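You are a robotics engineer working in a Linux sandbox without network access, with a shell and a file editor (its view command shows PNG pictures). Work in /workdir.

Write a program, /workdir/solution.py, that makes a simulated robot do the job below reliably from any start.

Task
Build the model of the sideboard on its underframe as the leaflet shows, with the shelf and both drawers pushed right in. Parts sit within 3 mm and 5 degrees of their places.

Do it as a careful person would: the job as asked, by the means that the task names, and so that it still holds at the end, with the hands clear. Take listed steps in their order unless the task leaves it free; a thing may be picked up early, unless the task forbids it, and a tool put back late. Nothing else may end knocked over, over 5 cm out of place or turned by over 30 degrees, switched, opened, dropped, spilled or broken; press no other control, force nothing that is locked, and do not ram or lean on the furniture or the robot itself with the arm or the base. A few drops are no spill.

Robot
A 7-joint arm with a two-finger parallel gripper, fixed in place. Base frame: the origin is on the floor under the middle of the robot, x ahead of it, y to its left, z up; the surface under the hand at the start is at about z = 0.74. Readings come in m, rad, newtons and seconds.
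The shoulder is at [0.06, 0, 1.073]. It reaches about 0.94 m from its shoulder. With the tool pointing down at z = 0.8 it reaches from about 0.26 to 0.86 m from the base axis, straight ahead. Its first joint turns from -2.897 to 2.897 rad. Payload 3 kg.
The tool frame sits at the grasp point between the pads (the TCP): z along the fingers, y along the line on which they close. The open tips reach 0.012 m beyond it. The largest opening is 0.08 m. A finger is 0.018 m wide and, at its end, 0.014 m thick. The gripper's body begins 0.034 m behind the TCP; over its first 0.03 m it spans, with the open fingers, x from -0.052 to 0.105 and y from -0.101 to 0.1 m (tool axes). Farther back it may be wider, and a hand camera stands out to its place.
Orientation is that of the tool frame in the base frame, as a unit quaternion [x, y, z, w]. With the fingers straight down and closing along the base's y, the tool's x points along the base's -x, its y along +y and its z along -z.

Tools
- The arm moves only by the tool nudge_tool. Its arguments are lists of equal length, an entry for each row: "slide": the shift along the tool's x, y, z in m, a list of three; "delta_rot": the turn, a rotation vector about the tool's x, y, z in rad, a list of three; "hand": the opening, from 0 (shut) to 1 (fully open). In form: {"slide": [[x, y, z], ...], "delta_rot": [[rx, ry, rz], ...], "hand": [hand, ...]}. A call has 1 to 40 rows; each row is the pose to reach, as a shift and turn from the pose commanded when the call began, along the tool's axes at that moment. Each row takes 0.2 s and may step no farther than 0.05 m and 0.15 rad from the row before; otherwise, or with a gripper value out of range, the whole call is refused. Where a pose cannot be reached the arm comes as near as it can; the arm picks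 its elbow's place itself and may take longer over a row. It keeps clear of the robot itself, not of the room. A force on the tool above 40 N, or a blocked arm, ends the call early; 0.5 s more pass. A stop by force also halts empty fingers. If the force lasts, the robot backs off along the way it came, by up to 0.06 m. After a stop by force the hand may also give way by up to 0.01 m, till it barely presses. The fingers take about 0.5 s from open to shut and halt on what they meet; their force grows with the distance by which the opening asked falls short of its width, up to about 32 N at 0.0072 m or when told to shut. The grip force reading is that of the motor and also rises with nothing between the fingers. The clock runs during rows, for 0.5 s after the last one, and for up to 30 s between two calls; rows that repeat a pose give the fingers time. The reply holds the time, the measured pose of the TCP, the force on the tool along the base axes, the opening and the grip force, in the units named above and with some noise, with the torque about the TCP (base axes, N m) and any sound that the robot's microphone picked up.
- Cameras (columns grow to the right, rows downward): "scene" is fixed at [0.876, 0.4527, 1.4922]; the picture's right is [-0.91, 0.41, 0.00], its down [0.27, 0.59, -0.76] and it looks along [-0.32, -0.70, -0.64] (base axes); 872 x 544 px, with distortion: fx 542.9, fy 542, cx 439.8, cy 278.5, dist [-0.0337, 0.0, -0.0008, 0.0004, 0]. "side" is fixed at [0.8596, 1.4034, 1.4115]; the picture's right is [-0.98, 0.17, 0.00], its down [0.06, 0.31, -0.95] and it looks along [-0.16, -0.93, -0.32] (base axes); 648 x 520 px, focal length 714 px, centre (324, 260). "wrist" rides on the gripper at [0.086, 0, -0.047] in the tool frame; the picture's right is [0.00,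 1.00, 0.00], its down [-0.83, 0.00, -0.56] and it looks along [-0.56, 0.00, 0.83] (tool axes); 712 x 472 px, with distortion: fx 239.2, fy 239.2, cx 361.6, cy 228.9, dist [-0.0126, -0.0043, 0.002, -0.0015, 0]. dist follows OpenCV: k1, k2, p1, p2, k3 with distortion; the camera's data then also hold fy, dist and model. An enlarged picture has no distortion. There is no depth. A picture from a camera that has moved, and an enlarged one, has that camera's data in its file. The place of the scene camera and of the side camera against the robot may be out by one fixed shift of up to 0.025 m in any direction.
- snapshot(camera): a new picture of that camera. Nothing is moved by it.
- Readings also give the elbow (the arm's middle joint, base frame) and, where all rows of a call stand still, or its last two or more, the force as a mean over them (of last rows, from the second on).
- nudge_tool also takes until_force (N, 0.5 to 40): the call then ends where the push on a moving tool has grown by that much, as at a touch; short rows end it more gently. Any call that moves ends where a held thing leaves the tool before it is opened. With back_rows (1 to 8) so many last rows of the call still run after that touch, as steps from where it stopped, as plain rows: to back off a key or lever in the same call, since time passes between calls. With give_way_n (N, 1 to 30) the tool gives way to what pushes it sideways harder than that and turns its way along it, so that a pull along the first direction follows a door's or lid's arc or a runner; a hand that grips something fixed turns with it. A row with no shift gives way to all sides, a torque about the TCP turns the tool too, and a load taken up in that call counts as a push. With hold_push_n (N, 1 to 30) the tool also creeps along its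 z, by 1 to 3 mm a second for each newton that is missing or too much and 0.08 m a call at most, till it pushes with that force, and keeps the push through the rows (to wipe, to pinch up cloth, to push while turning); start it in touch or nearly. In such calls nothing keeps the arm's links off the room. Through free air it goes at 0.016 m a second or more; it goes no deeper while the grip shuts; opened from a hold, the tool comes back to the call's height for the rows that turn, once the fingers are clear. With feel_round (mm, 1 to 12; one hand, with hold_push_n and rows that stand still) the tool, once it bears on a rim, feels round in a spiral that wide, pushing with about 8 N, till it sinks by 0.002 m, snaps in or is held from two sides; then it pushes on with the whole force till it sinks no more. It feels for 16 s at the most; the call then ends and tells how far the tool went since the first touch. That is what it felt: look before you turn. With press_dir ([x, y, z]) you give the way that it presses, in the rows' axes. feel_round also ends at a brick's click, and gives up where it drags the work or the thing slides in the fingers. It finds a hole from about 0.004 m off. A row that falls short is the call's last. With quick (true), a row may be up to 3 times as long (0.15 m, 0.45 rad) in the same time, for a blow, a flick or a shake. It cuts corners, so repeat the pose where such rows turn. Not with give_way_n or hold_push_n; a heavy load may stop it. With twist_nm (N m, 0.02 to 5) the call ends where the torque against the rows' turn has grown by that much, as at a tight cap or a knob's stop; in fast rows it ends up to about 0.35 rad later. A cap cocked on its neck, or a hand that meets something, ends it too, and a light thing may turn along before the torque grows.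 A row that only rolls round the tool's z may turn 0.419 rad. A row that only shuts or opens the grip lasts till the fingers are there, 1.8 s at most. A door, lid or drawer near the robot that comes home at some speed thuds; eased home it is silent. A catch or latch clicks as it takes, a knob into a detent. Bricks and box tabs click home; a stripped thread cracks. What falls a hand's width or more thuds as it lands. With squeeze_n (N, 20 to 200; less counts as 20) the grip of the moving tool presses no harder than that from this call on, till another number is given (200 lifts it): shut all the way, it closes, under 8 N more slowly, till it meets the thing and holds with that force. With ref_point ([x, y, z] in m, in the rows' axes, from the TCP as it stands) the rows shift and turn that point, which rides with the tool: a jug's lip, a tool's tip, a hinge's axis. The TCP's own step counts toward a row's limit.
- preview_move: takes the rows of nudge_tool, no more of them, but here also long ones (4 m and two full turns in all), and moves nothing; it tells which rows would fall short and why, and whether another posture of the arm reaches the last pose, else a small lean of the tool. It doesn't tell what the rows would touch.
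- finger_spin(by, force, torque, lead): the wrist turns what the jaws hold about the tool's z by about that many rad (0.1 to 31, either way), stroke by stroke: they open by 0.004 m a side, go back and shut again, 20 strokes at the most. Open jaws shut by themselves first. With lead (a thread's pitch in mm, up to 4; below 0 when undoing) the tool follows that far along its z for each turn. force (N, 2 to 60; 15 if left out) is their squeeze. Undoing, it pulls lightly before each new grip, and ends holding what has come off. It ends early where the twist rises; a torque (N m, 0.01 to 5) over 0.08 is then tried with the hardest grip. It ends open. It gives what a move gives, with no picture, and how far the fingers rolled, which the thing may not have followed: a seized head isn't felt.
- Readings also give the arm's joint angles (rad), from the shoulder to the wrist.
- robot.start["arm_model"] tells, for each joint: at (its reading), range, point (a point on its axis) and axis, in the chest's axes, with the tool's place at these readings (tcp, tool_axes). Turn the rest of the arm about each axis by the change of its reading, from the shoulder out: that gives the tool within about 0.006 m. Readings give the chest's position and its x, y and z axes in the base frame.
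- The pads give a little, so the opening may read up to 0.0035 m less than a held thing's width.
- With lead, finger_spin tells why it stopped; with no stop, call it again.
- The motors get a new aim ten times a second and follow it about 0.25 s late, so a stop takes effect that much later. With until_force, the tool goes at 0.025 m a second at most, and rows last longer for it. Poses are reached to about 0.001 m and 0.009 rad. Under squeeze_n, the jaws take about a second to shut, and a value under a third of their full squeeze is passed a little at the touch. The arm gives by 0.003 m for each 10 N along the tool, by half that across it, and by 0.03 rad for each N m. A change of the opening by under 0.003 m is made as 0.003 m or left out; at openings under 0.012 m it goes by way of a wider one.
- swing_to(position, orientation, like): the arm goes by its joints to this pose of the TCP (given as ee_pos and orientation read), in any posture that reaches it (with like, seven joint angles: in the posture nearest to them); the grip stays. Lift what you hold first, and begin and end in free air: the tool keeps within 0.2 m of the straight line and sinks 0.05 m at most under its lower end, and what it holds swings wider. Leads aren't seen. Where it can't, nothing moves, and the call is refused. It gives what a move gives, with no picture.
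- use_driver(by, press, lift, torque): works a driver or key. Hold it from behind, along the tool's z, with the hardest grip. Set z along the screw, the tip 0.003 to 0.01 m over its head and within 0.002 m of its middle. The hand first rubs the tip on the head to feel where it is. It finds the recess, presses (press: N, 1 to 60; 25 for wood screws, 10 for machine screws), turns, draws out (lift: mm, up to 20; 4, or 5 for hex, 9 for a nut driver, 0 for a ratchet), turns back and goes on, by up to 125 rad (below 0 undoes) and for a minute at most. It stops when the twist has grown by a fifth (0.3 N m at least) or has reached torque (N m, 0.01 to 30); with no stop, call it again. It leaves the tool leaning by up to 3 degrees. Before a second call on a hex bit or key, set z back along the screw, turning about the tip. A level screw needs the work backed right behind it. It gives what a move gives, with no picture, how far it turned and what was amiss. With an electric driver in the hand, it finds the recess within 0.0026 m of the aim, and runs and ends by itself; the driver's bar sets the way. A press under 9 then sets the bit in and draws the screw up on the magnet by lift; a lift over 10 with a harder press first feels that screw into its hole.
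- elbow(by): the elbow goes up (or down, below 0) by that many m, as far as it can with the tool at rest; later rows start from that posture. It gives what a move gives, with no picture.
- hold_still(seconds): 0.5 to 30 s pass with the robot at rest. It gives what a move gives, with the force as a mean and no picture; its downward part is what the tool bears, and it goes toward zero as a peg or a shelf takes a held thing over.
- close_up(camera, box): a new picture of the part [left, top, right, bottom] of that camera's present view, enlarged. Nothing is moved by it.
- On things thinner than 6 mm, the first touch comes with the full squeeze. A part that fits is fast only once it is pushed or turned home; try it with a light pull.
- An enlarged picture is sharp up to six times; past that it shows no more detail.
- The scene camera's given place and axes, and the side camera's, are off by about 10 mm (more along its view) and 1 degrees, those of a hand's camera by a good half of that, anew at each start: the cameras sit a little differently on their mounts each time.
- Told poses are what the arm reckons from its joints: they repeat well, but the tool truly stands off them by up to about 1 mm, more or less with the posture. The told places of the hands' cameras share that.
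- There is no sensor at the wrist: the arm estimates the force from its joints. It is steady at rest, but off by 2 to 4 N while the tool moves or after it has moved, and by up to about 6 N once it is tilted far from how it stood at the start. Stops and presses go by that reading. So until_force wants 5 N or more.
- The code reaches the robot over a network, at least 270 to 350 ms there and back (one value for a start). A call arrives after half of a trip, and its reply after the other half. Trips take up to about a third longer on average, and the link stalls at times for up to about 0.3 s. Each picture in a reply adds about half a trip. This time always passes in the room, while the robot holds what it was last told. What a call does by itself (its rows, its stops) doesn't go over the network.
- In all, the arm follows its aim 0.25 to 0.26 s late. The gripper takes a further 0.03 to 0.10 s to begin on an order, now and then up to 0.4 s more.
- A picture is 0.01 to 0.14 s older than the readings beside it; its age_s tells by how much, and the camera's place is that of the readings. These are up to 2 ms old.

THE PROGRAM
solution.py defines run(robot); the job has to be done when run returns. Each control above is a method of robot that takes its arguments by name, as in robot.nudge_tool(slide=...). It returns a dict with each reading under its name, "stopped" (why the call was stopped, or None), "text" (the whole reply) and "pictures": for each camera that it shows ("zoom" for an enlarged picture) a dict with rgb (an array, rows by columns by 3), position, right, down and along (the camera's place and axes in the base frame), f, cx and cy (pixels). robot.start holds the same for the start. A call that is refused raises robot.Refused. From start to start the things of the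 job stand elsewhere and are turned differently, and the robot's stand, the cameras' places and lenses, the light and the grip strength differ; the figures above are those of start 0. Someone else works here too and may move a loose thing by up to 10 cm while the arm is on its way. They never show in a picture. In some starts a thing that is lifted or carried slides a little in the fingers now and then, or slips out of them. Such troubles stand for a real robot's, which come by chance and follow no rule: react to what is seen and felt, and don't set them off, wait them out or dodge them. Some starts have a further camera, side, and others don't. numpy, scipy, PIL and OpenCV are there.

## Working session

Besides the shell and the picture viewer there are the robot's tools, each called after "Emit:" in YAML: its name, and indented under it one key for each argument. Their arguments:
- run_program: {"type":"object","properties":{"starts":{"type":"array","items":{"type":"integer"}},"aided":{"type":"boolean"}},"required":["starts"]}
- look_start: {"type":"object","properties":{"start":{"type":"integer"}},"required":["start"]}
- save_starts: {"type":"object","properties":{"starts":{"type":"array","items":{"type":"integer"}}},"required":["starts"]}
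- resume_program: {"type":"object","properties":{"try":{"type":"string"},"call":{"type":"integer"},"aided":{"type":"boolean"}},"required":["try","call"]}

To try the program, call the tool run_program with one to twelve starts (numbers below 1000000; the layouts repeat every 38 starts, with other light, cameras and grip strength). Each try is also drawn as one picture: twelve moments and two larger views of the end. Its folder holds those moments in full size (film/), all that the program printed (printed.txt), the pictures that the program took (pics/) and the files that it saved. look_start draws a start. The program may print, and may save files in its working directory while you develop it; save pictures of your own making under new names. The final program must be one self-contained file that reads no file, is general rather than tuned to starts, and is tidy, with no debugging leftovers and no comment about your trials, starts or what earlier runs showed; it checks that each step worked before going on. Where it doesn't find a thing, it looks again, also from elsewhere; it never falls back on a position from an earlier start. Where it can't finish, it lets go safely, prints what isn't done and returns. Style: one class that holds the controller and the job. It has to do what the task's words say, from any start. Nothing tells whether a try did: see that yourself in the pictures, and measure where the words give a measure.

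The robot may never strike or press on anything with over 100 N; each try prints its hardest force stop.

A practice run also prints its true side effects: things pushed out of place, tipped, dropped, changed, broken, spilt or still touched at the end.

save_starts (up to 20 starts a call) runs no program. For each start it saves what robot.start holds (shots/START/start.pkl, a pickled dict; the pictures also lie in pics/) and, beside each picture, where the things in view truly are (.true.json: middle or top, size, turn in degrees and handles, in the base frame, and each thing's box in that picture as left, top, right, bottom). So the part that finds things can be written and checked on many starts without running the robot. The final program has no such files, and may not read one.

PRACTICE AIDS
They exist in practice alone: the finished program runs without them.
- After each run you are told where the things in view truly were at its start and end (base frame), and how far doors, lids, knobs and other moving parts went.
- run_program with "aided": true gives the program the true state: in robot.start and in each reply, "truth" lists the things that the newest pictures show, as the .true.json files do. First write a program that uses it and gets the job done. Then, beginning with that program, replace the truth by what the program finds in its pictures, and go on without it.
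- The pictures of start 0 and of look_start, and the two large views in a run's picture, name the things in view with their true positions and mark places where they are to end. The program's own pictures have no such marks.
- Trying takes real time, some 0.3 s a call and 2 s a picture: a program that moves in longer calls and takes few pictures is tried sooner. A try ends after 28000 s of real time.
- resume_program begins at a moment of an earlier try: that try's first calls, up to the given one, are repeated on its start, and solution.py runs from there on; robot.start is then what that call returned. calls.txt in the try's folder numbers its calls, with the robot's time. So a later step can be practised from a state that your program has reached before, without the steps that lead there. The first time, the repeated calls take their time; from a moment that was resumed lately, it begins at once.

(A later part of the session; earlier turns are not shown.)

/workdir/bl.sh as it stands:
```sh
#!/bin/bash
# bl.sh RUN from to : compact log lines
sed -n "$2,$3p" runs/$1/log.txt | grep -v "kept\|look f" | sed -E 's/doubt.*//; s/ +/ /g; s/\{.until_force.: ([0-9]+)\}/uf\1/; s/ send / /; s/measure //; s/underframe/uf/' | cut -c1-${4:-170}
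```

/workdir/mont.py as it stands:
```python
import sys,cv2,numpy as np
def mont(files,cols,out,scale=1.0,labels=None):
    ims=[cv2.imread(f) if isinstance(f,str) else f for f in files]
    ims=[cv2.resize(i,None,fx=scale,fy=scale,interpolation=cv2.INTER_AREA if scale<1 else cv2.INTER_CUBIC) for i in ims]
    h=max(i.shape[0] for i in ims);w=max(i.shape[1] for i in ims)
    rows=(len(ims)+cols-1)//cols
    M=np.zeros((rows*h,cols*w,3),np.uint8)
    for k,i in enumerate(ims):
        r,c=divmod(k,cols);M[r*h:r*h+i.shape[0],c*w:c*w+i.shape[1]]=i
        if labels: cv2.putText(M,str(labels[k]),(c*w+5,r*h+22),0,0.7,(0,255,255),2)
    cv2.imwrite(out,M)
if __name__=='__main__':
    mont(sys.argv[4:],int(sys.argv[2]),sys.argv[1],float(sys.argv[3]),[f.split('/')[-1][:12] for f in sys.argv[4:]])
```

```bash
cd /workdir && ./bl.sh 030_start16 690 830 200
```

```text
 hold sup 0.80 w498 d(tool) [6.93 -0.04 -1.82 | 1.8 -21.2 -1.2] 
 locate uf sup 0.68 n689 d [0.14 -0.37 -0.47 | -6.8 -2.5 2.6]
 375 t754 n2 err [-0.12 -0.24 1.32 | -1.7 -5.7 -2.0] F[0.1, -0.4, 0.8] q-1.2,0.2,0.3,2.7,-0.3,0.0,0.1 w74.4 [39.36 -47.62 91.14 | 1213.3 1214.2 -1210.2] 
 376 t756 n5 err [-0.65 0.92 0.83 | 0.3 -6.5 -3.6] F[-1.9, 0.7, 1.4] q-1.2,0.2,0.3,2.7,-0.3,0.0,0.1 w74.4 [38.96 -41.82 90.59 | 1212.9 1214.3 -1213.3] 
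 hold sup 0.74 w446 d(tool) [5.72 -0.15 -1.89 | 2.7 -26.5 -3.4] 
 uf+ sup 0.67 n672 d [-0.40 0.34 -0.26 | 1.9 -0.3 -1.6] 
 SLIDE at 0.0 0.0 shove 0.1 held 6.3
 378 t759 n3 err [1.26 -0.67 1.61 | -6.4 -5.4 -5.1] F[1.5, -3.5, 0.9] q-1.2,0.2,0.3,2.7,-0.2,0.1,0.1 w74.4 [38.88 -50.31 92.46 | 1219.5 1212.3 -1208.4] 
 hold sup 0.79 w517 d(tool) [-0.68 0.20 -0.35 | -0.1 3.1 -0.8] 
 locate uf sup 0.59 n674 d [0.42 -0.12 0.85 | 10.7 3.0 2.1]
 380 t761 n2 err [-0.13 0.59 0.95 | -2.9 -0.0 4.7] F[1.3, -1.4, 0.8] q-1.2,0.2,0.3,2.7,-0.2,0.1,0.1 w74.4 [38.43 -48.23 91.47 | 1208.2 1211.4 -1203.3] 
 381 t762 n5 err [-0.47 0.85 0.68 | -2.0 -2.5 6.8] F[-0.1, 2.4, 2.4] q-1.2,0.2,0.3,2.7,-0.2,0.1,0.1 w74.4 [38.35 -41.65 91.27 | 1206.3 1215.0 -1203.0] 
 hold sup 0.83 w572 d(tool) [1.15 -0.05 -0.41 | -0.4 -21.5 -0.1] 
 uf+ sup 0.67 n701 d [-0.38 0.46 -0.77 | -2.9 -1.7 -1.6] 
 SLIDE at 0.0 1.3 shove 0.7 held 1.7
 way 48.0
 383 t766 n9 uf10 err [-1.18 0.99 -0.23 | -2.4 -0.2 3.6] F[-1.1, 1.2, 0.8] q-1.2,0.3,0.3,2.6,-0.2,0.1,0.1 w74.4 [38.93 -13.38 90.28 | 1208.6 1211.1 -1204.5] 
 384 t767 n1 err [0.22 0.49 -1.13 | 6.3 4.9 2.1] F[-0.46, -0.47, -1.25] q-1.2,0.3,0.3,2.6,-0.2,0.1,0.1 w80.0 
 385 t769 n4 err [-0.10 0.07 -0.38 | 7.5 2.0 -0.2] F[0.2, -1.6, -1.5] q-1.3,0.1,0.4,2.7,-0.1,0.2,-0.0 w80.0 
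 plan cost 1.2
 386 t772 n7 err [0.13 0.15 -0.42 | 4.4 3.6 1.9] F[-1.0, 0.6, -1.5] q-1.3,0.2,0.5,2.9,0.2,-0.4,-0.3 w0.0 
 locate uf sup 0.34 n1050 d [1.83 -4.56 0.05 | -9.2 4.6 -36.8]
 388 t774 n2 err [-0.52 0.07 -0.57 | 5.1 5.4 1.7] F[-0.1, 0.8, -1.6] q-1.3,0.2,0.5,2.8,0.3,-0.3,-0.3 w0.0 
 389 t776 n10 uf12 err [-0.12 0.14 -0.77 | 5.1 5.4 1.7] F[2.9, -1.3, 0.3] q-1.2,0.3,0.4,2.8,0.3,-0.3,-0.4 w0.0 
 uf+ sup 0.35 n1001 d [0.24 -2.33 0.00 | 31.0 -4.7 13.2] 
 391 t779 n4 uf12 err [0.12 0.39 -0.73 | 5.1 5.4 1.7] F[1.0, -1.4, 0.4] q-1.2,0.3,0.4,2.7,0.3,-0.3,-0.4 w0.0 
 uf+ sup 0.38 n994 d [-0.04 -4.65 -0.45 | -8.0 -4.5 20.5] 
 393 t781 n4 uf12 err [0.43 0.08 -0.58 | 5.1 5.4 1.7] F[1.2, -1.6, 0.8] q-1.2,0.3,0.4,2.7,0.3,-0.3,-0.4 w0.0 
 uf+ sup 0.31 n993 d [-0.82 -6.16 -0.59 | 20.9 0.6 -19.9] 
 395 t783 n4 uf12 err [-0.30 0.01 0.26 | 5.1 5.4 1.7] F[0.8, 0.9, 1.2] q-1.2,0.3,0.4,2.7,0.3,-0.3,-0.4 w0.0 
 uf+ sup 0.32 n1003 d [-0.87 -3.68 -0.17 | 19.0 -0.4 -8.1] 
 397 t786 n4 uf12 err [-1.02 1.36 0.21 | 4.9 6.0 4.3] F[-2.4, 2.4, 3.2] q-1.2,0.3,0.4,2.7,0.3,-0.3,-0.4 w0.0 
 uf+ sup 0.33 n996 d [0.31 1.30 0.11 | 32.1 -1.9 -8.2] 
 399 t788 n4 uf12 err [-1.15 0.68 0.33 | 4.4 3.6 1.9] F[-0.7, 1.4, 3.1] q-1.1,0.3,0.4,2.7,0.3,-0.3,-0.4 w0.0 
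 uf+ sup 0.34 n989 d [-0.59 -5.34 -0.16 | 7.9 2.2 -8.1] 
 401 t790 n4 uf12 err [-1.27 1.14 0.27 | 6.7 5.2 4.7] F[-1.6, 1.3, 3.5] q-1.1,0.3,0.3,2.7,0.4,-0.2,-0.4 w0.0 
 uf+ sup 0.36 n984 d [1.21 -2.38 -0.40 | -23.4 -3.3 -10.1] 
 403 t793 n4 uf12 err [-0.89 0.63 0.31 | 4.9 6.0 4.3] F[-1.3, 2.9, 3.7] q-1.1,0.3,0.3,2.6,0.4,-0.2,-0.4 w0.0 
 405 t795 n4 err [0.03 0.07 -0.73 | 4.4 3.6 1.9] F[3.1, 0.0, 1.3] q-1.1,0.3,0.3,2.6,0.4,-0.2,-0.4 w0.0 
 406 t796 n3 err [-0.23 0.50 -0.51 | 4.4 3.6 1.9] F[2.6, 1.8, 0.7] q-1.2,0.3,0.4,2.7,0.3,-0.3,-0.4 w0.0 
 plan cost 3.6
 407 t798 n2 err [0.20 -0.56 -0.27 | -0.5 -1.3 3.6] F[2.5, 0.5, -2.7] q-1.3,-0.0,0.6,2.7,0.6,-0.0,-0.5 w0.0 
 swivel [-0.9 -0.02 0.16 2.74 0.48 -0.01 -0.46] [-1.08 -0.02 0.34 2.75 0.5 -0.01 -0.48] [0.26 -0.49 0.57 | 1.9 1.9 -1.6] 
 swivel [-0.67 -0.02 -0.09 2.75 0.42 -0.01 -0.41] [-1.02 -0.02 0.28 2.75 0.49 -0.01 -0.47] [0.16 0.14 0.37 | 0.0 0.0 0.0] 
 410 t805 n8 err [-0.88 -0.15 0.39 | -2.5 0.3 -1.9] F[0.32, -0.04, -1.25] q-1.1,0.2,0.3,2.3,-0.1,0.7,-0.0 w0.0 
 locate uf sup 0.22 n1260 d [-3.24 -3.18 -1.10 | -4.7 -3.2 -2.1]
 plan cost 0.1
 412 t808 n9 err [0.10 -0.35 0.22 | 7.8 -2.0 3.2] F[0.95, -0.42, -1.58] q-1.2,-0.1,0.2,2.3,0.0,0.9,-0.5 w0.0 
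 plan cost 0.1
 414 t812 n12 err [-0.06 0.02 -0.01 | -0.7 -1.9 -2.3] F[-0.42, 0.14, -0.22] q-1.1,0.2,0.3,1.9,-0.1,1.0,0.1 w0.0 
 plan cost 0.2
 416 t816 n12 err [0.84 -0.48 -0.48 | 1.7 -1.0 0.6] F[-1.09, 0.47, -0.24] q-0.9,-0.1,0.4,2.3,0.1,0.9,0.5 w0.0 
NOTE seek uf 0.66 [497.02 -405.69 739.96 | -1.7 -0.0 -2219.4]
 plan cost 0.3
 418 t822 n10 err [-0.23 -0.03 -0.53 | 0.0 0.0 1.0] F[-0.27, -1.18, 0.36] q-0.8,0.2,0.4,2.0,-0.1,1.0,1.3 w0.0 
 plan cost 0.2
 420 t826 n15 err [0.37 0.52 0.08 | 3.3 3.0 -0.4] F[-0.5, -0.45, -1.42] q-1.0,-0.4,0.2,2.6,0.1,1.0,-0.1 w0.0 
 plan cost 0.1
 422 t831 n15 err [-0.04 -0.44 0.88 | -4.2 3.8 -3.5] F[0.29, -0.53, -0.62] q-1.0,0.2,-0.0,2.0,0.0,1.0,-1.2 w0.0 
NOTE seek uf 0.67 [496.88 -405.68 739.89 | -2.6 -0.5 -2220.3]
 plan cost 0.1
 424 t837 n11 err [-0.55 0.15 0.33 | -5.6 2.8 4.1] F[-0.19, -0.6, -0.16] q-0.8,0.3,0.0,2.1,-0.0,0.8,-0.2 w0.0 
 locate uf sup 0.58 n1273 d [-0.34 -0.26 0.71 | -0.0 -1.2 -0.2]
 shelf sup 0.21 n40 d [-0.02 0.27 -1.39 | -2.1 -0.1 -1.3] 
 WAY 0.21 [0.23 1.30 0.07 | -0.1 1.3 2.1]
 plan cost 1.6
 426 t842 n10 err [-1.67 0.21 0.73 | 4.3 1.5 0.9] F[0.6, 1.5, 3.7] q-1.2,0.4,0.5,2.5,0.7,-0.2,-0.9 w0.0 
 locate uf sup 0.56 n1002 d [-0.47 2.62 -0.54 | 10.3 7.1 9.7]
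 428 t843 n2 err [-1.44 0.39 0.23 | -0.9 3.6 1.3] F[-2.6, 2.9, 3.7] q-1.2,0.4,0.5,2.5,0.7,-0.2,-0.9 w0.0 
 429 t846 n10 uf12 err [-0.58 0.68 0.92 | -0.9 3.6 1.3] F[-1.6, 3.2, 2.7] q-1.1,0.4,0.4,2.4,0.7,-0.1,-0.9 w0.0 
 uf+ sup 0.35 n997 d [-0.33 1.78 0.58 | 51.5 -3.6 -4.6] 
 431 t849 n4 uf12 err [0.01 0.69 0.74 | -0.9 3.6 1.3] F[-2.0, 1.5, 2.7] q-1.1,0.4,0.3,2.4,0.7,-0.1,-0.9 w0.0 
 433 t851 n3 err [0.12 -0.09 0.10 | -2.7 4.2 0.9] F[2.0, -1.5, 0.9] q-1.1,0.4,0.4,2.4,0.7,-0.1,-0.9 w0.0 
 434 t852 n3 err [0.76 -0.03 -0.19 | -2.7 4.2 0.9] F[2.7, -0.9, 0.3] q-1.2,0.4,0.5,2.5,0.7,-0.2,-0.9 w0.0 
 plan cost 2.6
 swivel [-1.23 0.38 0.41 2.55 0.27 -0.18 -0.51] [-1.21 0.38 0.41 2.54 0.35 -0.18 -0.57] [-0.37 0.11 0.46 | 4.2 3.5 -2.6] 
 436 t856 n2 err [-0.51 0.37 -0.05 | -3.1 2.0 0.9] F[1.1, 0.0, -0.5] q-1.4,0.1,0.6,2.6,0.3,0.0,-0.5 w0.0 
 swivel [-1.6 0.14 0.76 2.59 0.11 0.04 -0.34] [-1.56 0.13 0.72 2.59 0.15 0.04 -0.37] [0.46 -0.16 -0.41 | 0.2 2.3 -0.9] 
 438 t860 n8 err [0.22 0.08 0.44 | -0.9 -1.3 -2.8] F[-0.63, -1.1, -1.45] q-1.3,0.3,0.5,2.1,-0.2,0.8,-0.0 w0.0 
 locate uf sup 0.18 n1273 d [1.40 -0.64 0.06 | -4.6 -5.9 9.4]
 plan cost 0.2
 440 t864 n9 err [0.21 0.03 -0.33 | -3.9 0.9 1.6] F[-0.29, 1.49, -1.54] q-1.4,0.0,0.4,2.2,-0.0,1.0,-0.5 w0.0 
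 plan cost 0.3
 442 t868 n12 err [-0.36 0.12 0.05 | 1.1 -2.6 -0.5] F[0.98, -0.4, -0.91] q-1.2,0.4,0.5,1.7,-0.2,1.1,0.1 w0.0 
 plan cost 0.3
 444 t872 n12 err [-0.57 0.15 0.11 | -0.2 -4.5 1.7] F[-0.8, -0.73, -0.53] q-1.1,0.0,0.5,2.2,-0.0,1.0,0.5 w0.0 
NOTE seek uf 0.38 [490.16 -401.24 739.99 | 1.6 0.4 903.7]
 plan cost 0.4
 446 t877 n10 err [0.41 -0.07 -0.23 | -1.3 4.3 3.3] F[0.88, -1.34, -0.9] q-0.9,0.4,0.6,1.8,-0.2,1.1,1.3 w0.0 
 plan cost 0.5
 448 t881 n15 err [0.33 -0.03 -0.33 | -0.7 -1.9 -0.5] F[0.22, 0.15, -0.44] q-1.2,-0.3,0.4,2.5,0.2,0.9,-0.1 w0.0 
 plan cost 0.2
 450 t886 n15 err [-0.61 -0.13 0.42 | 1.7 4.1 0.2] F[-1.58, -2.19, -0.67] q-1.3,0.3,0.3,1.8,-0.1,1.1,-1.1 w0.0 
NOTE seek uf 0.39 [490.03 -401.08 739.88 | 2.7 2.5 902.9]
 plan cost 0.2
 452 t894 n14 err [0.60 -0.05 -0.50 | -4.8 -4.2 0.1] F[0.04, 0.96, -0.94] q-1.4,-0.4,0.3,2.5,0.1,1.1,-0.1 w0.0 
END real 1657
```

View /workdir/runs/030_start16/film.png

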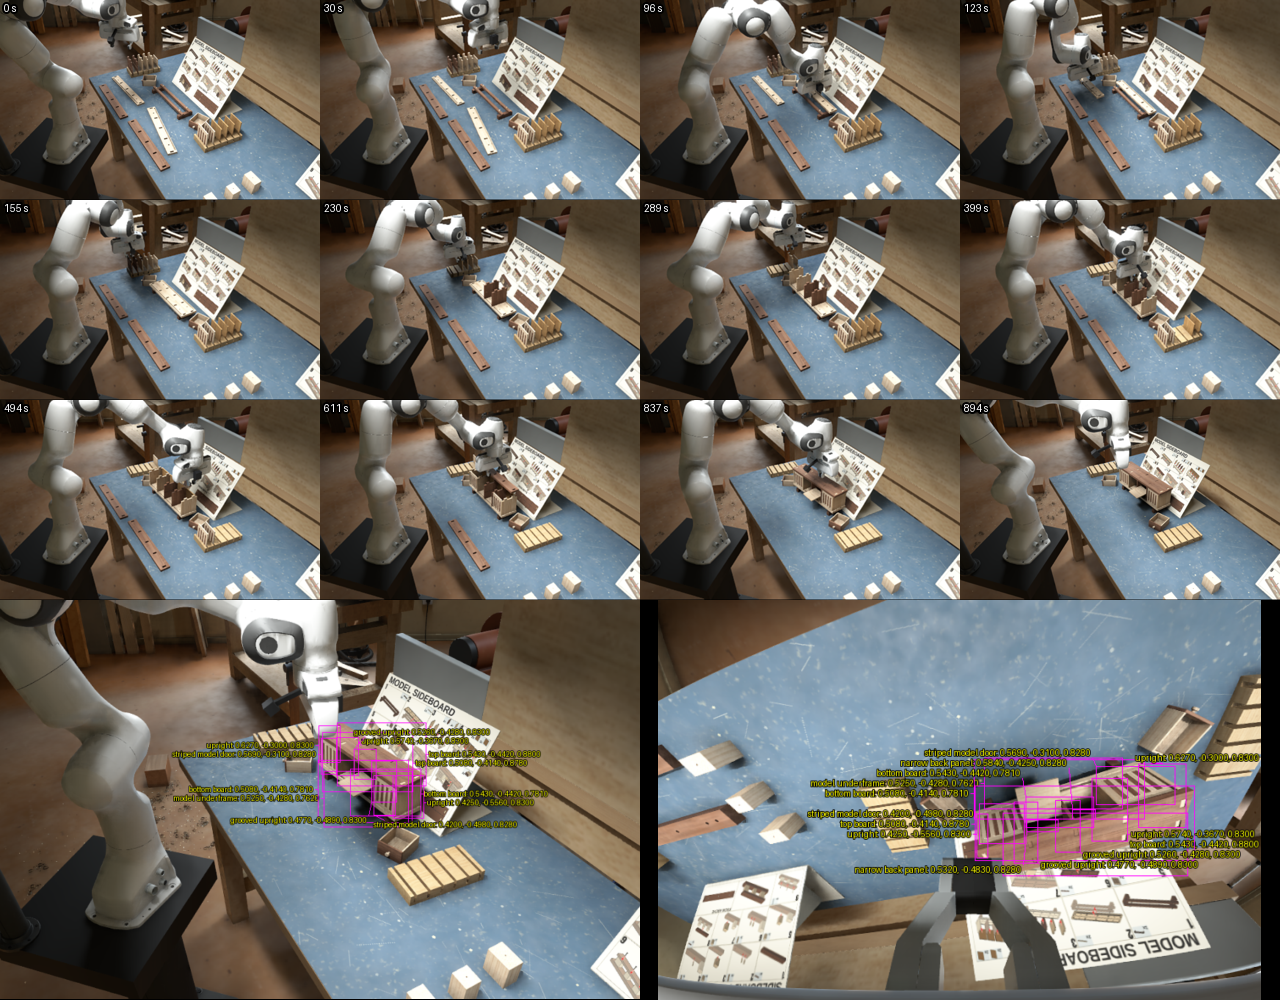

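```bash
cd /workdir && ./bl.sh 030_start16 655 700 200; ls runs/030_start16/fit03[5-9]*; python3 mont.py /tmp/m.png 2 1 runs/030_start16/fit0374.jpg runs/030_start16/fit0377.jpg runs/030_start16/fit0382.jpg runs/030_start16/fit0387.jpg
```

```text
CK 356 done 15 real 1276
STEP 15 shelf
MOUNT shelf effort 0.07 polar [-0.24 0.77 0.82 2.48 -0.48 -0.62]
 plan cost 0.5
 357 t716 n21 err [0.13 0.50 -0.92 | 2.2 2.5 1.3] F[3.36, 0.36, 1.04] q-0.1,0.7,-0.2,1.6,-1.1,0.4,-1.4 w79.7 
 locate upright rack sup 0.71 n496 d [0.37 -0.98 -0.08 | -0.4 2.8 -0.2]
 shelf sup 0.56 n105 d [-0.41 0.11 0.11 | 0.0 5.0 1.5] 
 359 t718 n4 err [-0.62 -0.24 0.19 | -2.9 -0.9 -0.4] F[1.5, -0.8, 0.7] q-0.0,0.8,-0.2,1.6,-1.2,0.4,-1.3 w79.7 
 360 t720 n8 uf9 err [-0.02 0.26 -0.33 | -2.9 -0.9 -0.4] F[3.1, 0.1, 1.4] q-0.0,0.9,-0.3,1.5,-1.2,0.3,-1.3 w79.7 
 361 t722 n1 err [-0.12 0.14 -0.40 | -2.7 -0.9 -0.4] F[2.87, 0.03, 1.45] q-0.0,0.9,-0.3,1.5,-1.2,0.3,-1.3 w74.4 
 362 t724 n6 err [-0.32 -0.16 -0.10 | -2.7 -0.9 -0.4] F[1.8, 0.8, 1.0] q-0.0,0.8,-0.2,1.6,-1.2,0.4,-1.4 w74.4 
 hold sup 0.92 w665 d(tool) [-0.17 0.37 -0.43 | -1.6 7.8 1.0] 
 plan cost 0.5
 364 t732 n29 err [-0.48 -0.74 1.07 | 2.0 -0.1 3.4] F[1.2, 0.8, -0.5] q-0.0,0.3,-0.0,2.5,0.0,0.4,-0.0 w74.4 
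 365 t734 n7 uf8 err [-0.28 0.46 -0.73 | 2.0 -0.1 3.4] F[1.2, -0.7, 0.2] q-0.0,0.3,-0.0,2.5,0.0,0.3,-0.0 w74.4 
 366 t738 n17 err [0.73 0.08 2.60 | 3.5 -12.1 1.4] F[-2.9, 0.0, 4.9] q-0.1,0.4,-0.0,2.5,0.0,0.2,-0.0 w74.4 
 367 t741 n6 err [0.03 0.48 -0.30 | 2.0 -0.1 1.4] F[0.2, 0.6, -0.3] q-0.0,0.3,-0.0,2.5,0.0,0.3,-0.0 w74.4 
 hold sup 0.86 w494 d(tool) [-7.32 0.07 0.21 | 1.8 50.7 -1.0] 
CK 368 shelf level real 1324
 plan cost 1.3
 369 t744 n6 err [-0.30 0.40 0.29 | 1.9 -0.3 -0.7] F[0.0, -0.5, 0.0] q-0.1,0.1,-0.1,2.8,0.1,0.3,-0.1 w74.4 
 swivel [-0.56 0.13 0.24 2.76 -0.12 0.26 0.09] [-0.48 0.13 0.18 2.77 -0.07 0.25 0.05] [0.62 0.48 -0.14 | -3.7 0.6 -1.3] 
 371 t749 n11 err [-0.20 -0.41 0.09 | -5.3 -0.5 -3.3] F[1.11, -1.83, 0.77] q-1.0,0.2,0.1,2.9,-0.1,-0.3,-0.0 w74.4 [39.70 -70.59 89.61 | 1216.3 1208.1 -1207.2] 
 hold sup 0.85 w521 d(tool) [12.14 0.24 2.43 | 0.2 -103.7 -0.0] 
 locate uf sup 0.71 n842 d [-0.40 0.92 1.33 | 4.0 -1.1 0.2]
 373 t753 n8 err [-0.19 0.31 0.70 | -3.2 1.4 0.3] F[1.4, 0.6, 0.0] q-1.1,0.2,0.2,2.8,-0.2,-0.0,0.0 w74.4 [38.92 -52.08 90.28 | 1211.4 1207.8 -1206.0] 
 hold sup 0.80 w498 d(tool) [6.93 -0.04 -1.82 | 1.8 -21.2 -1.2] 
 locate uf sup 0.68 n689 d [0.14 -0.37 -0.47 | -6.8 -2.5 2.6]
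 375 t754 n2 err [-0.12 -0.24 1.32 | -1.7 -5.7 -2.0] F[0.1, -0.4, 0.8] q-1.2,0.2,0.3,2.7,-0.3,0.0,0.1 w74.4 [39.36 -47.62 91.14 | 1213.3 1214.2 -1210.2] 
 376 t756 n5 err [-0.65 0.92 0.83 | 0.3 -6.5 -3.6] F[-1.9, 0.7, 1.4] q-1.2,0.2,0.3,2.7,-0.3,0.0,0.1 w74.4 [38.96 -41.82 90.59 | 1212.9 1214.3 -1213.3] 
 hold sup 0.74 w446 d(tool) [5.72 -0.15 -1.89 | 2.7 -26.5 -3.4] 
 uf+ sup 0.67 n672 d [-0.40 0.34 -0.26 | 1.9 -0.3 -1.6] 
 SLIDE at 0.0 0.0 shove 0.1 held 6.3
 378 t759 n3 err [1.26 -0.67 1.61 | -6.4 -5.4 -5.1] F[1.5, -3.5, 0.9] q-1.2,0.2,0.3,2.7,-0.2,0.1,0.1 w74.4 [38.88 -50.31 92.46 | 1219.5 1212.3 -1208.4] 
runs/030_start16/fit0353.jpg
runs/030_start16/fit0356.jpg
runs/030_start16/fit0358.jpg
runs/030_start16/fit0363.jpg
runs/030_start16/fit0368.jpg
runs/030_start16/fit0372.jpg
runs/030_start16/fit0374.jpg
runs/030_start16/fit0377.jpg
runs/030_start16/fit0379.jpg
runs/030_start16/fit0382.jpg
runs/030_start16/fit0387.jpg
runs/030_start16/fit0390.jpg
runs/030_start16/fit0392.jpg
runs/030_start16/fit0394.jpg
runs/030_start16/fit0396.jpg
runs/030_start16/fit0398.jpg
```

View /tmp/m.png

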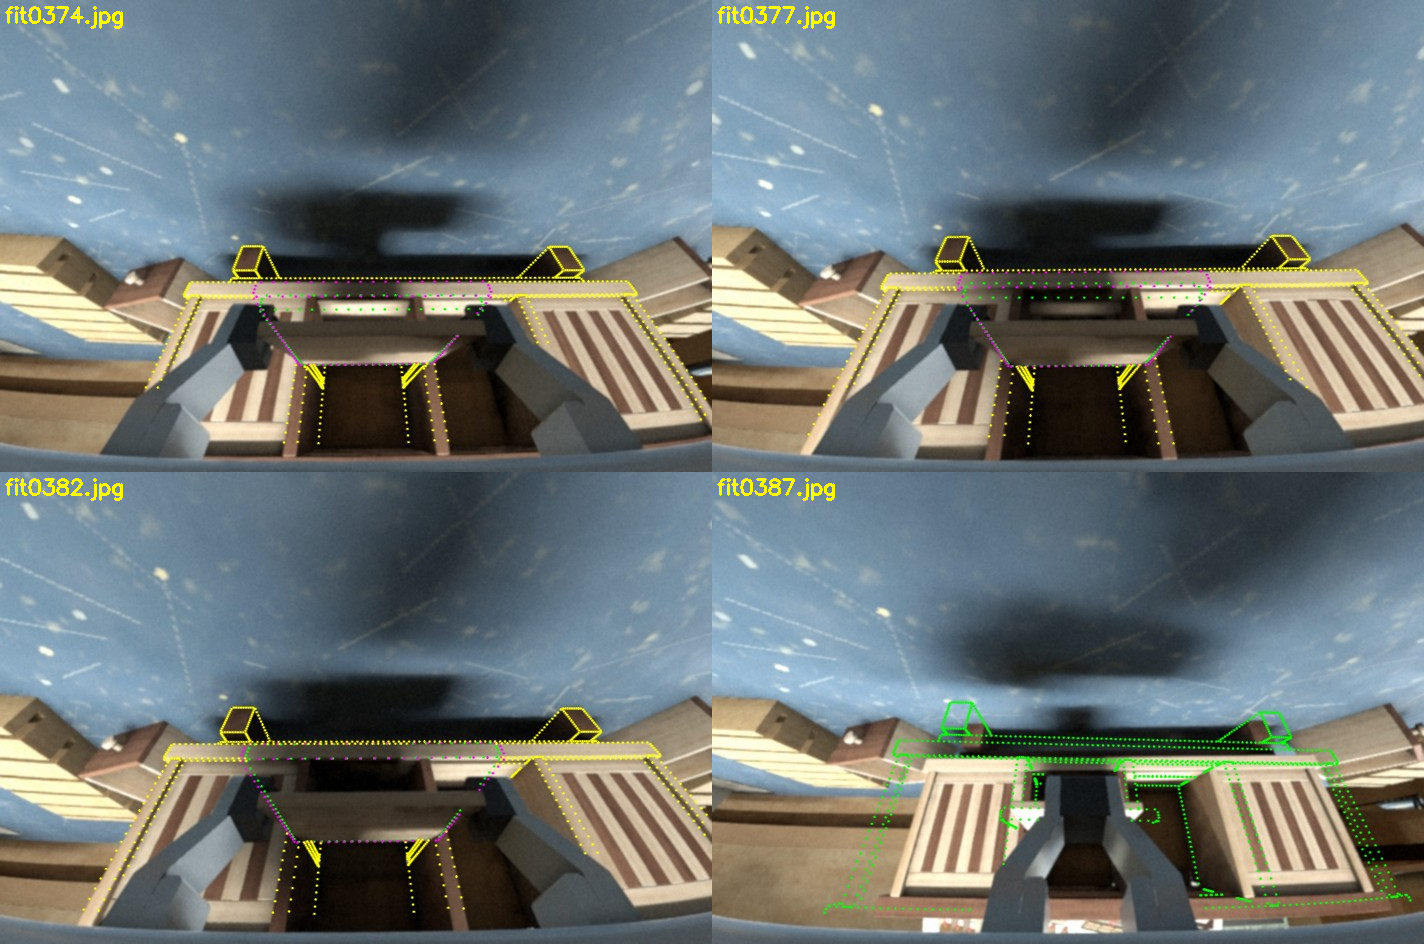

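```bash
cd /workdir && sed -n 668,712p runs/030_start16/log.txt | grep -E "kept|hold|look" | cut -c1-110; python3 mont.py /tmp/m.png 2 1 runs/030_start16/fit0363.jpg runs/030_start16/fit0368.jpg runs/030_start16/fit0372.jpg runs/030_start16/fit0379.jpg
```

```text
     kept 0.92 w666 [-0.17 0.37 -0.43 | -1.6 7.8 1.0]
     hold sup 0.92 w665 d(tool) [-0.17 0.37 -0.43 | -1.6 7.8 1.0] doubt [0.13 0.12 0.09 1.04 0.82 1.32]
 368 look f239 off [-0.06 -0.06 -0.15 | 2.5 -0.1 -0.4]
     kept 0.69 w341 [0.20 -0.79 0.31 | 1.4 1.2 -0.9]
     hold sup 0.86 w494 d(tool) [-7.32 0.07 0.21 | 1.8 50.7 -1.0] doubt [0.6  0.26 0.35 1.05 1.31 1.37]
 372 look f239 off [-0.11 0.09 -0.08 | 1.2 -0.3 -0.9]
     kept 0.64 w282 [0.04 0.16 -0.21 | 1.9 -1.6 -1.2]
     hold sup 0.85 w521 d(tool) [12.14 0.24 2.43 | 0.2 -103.7 -0.0] doubt [0.26 0.16 0.27 1.2  1.38 1.23]
 374 look f239 off [-0.05 0.05 -0.37 | 0.6 -2.7 0.2]
     kept 0.62 w240 [-0.70 -0.05 -0.40 | 1.1 9.6 -0.5]
     hold sup 0.80 w498 d(tool) [6.93 -0.04 -1.82 | 1.8 -21.2 -1.2] doubt [0.25 0.16 0.23 1.16 1.47 1.25]
 377 look f239 off [-0.34 0.21 0.01 | 1.1 -0.4 0.3]
     kept 0.43 w88 [-0.23 -0.55 -0.43 | -2.7 -3.6 2.6]
     hold sup 0.74 w446 d(tool) [5.72 -0.15 -1.89 | 2.7 -26.5 -3.4] doubt [0.22 0.15 0.2  1.18 1.52 1.21]
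 379 look f239 off [0.15 -0.26 0.00 | 1.8 0.3 0.0]
     kept 0.79 w517 [-0.68 0.20 -0.35 | -0.1 3.1 -0.8]
     hold sup 0.79 w517 d(tool) [-0.68 0.20 -0.35 | -0.1 3.1 -0.8] doubt [0.12 0.15 0.1  1.17 0.95 1.23]
 382 look f239 off [-0.05 -0.12 0.17 | 1.6 -0.5 -0.4]
     kept 0.83 w572 [1.15 -0.05 -0.41 | -0.4 -21.5 -0.1]
     hold sup 0.83 w572 d(tool) [1.15 -0.05 -0.41 | -0.4 -21.5 -0.1] doubt [0.12 0.14 0.1  1.17 0.98 1.2 ]
```

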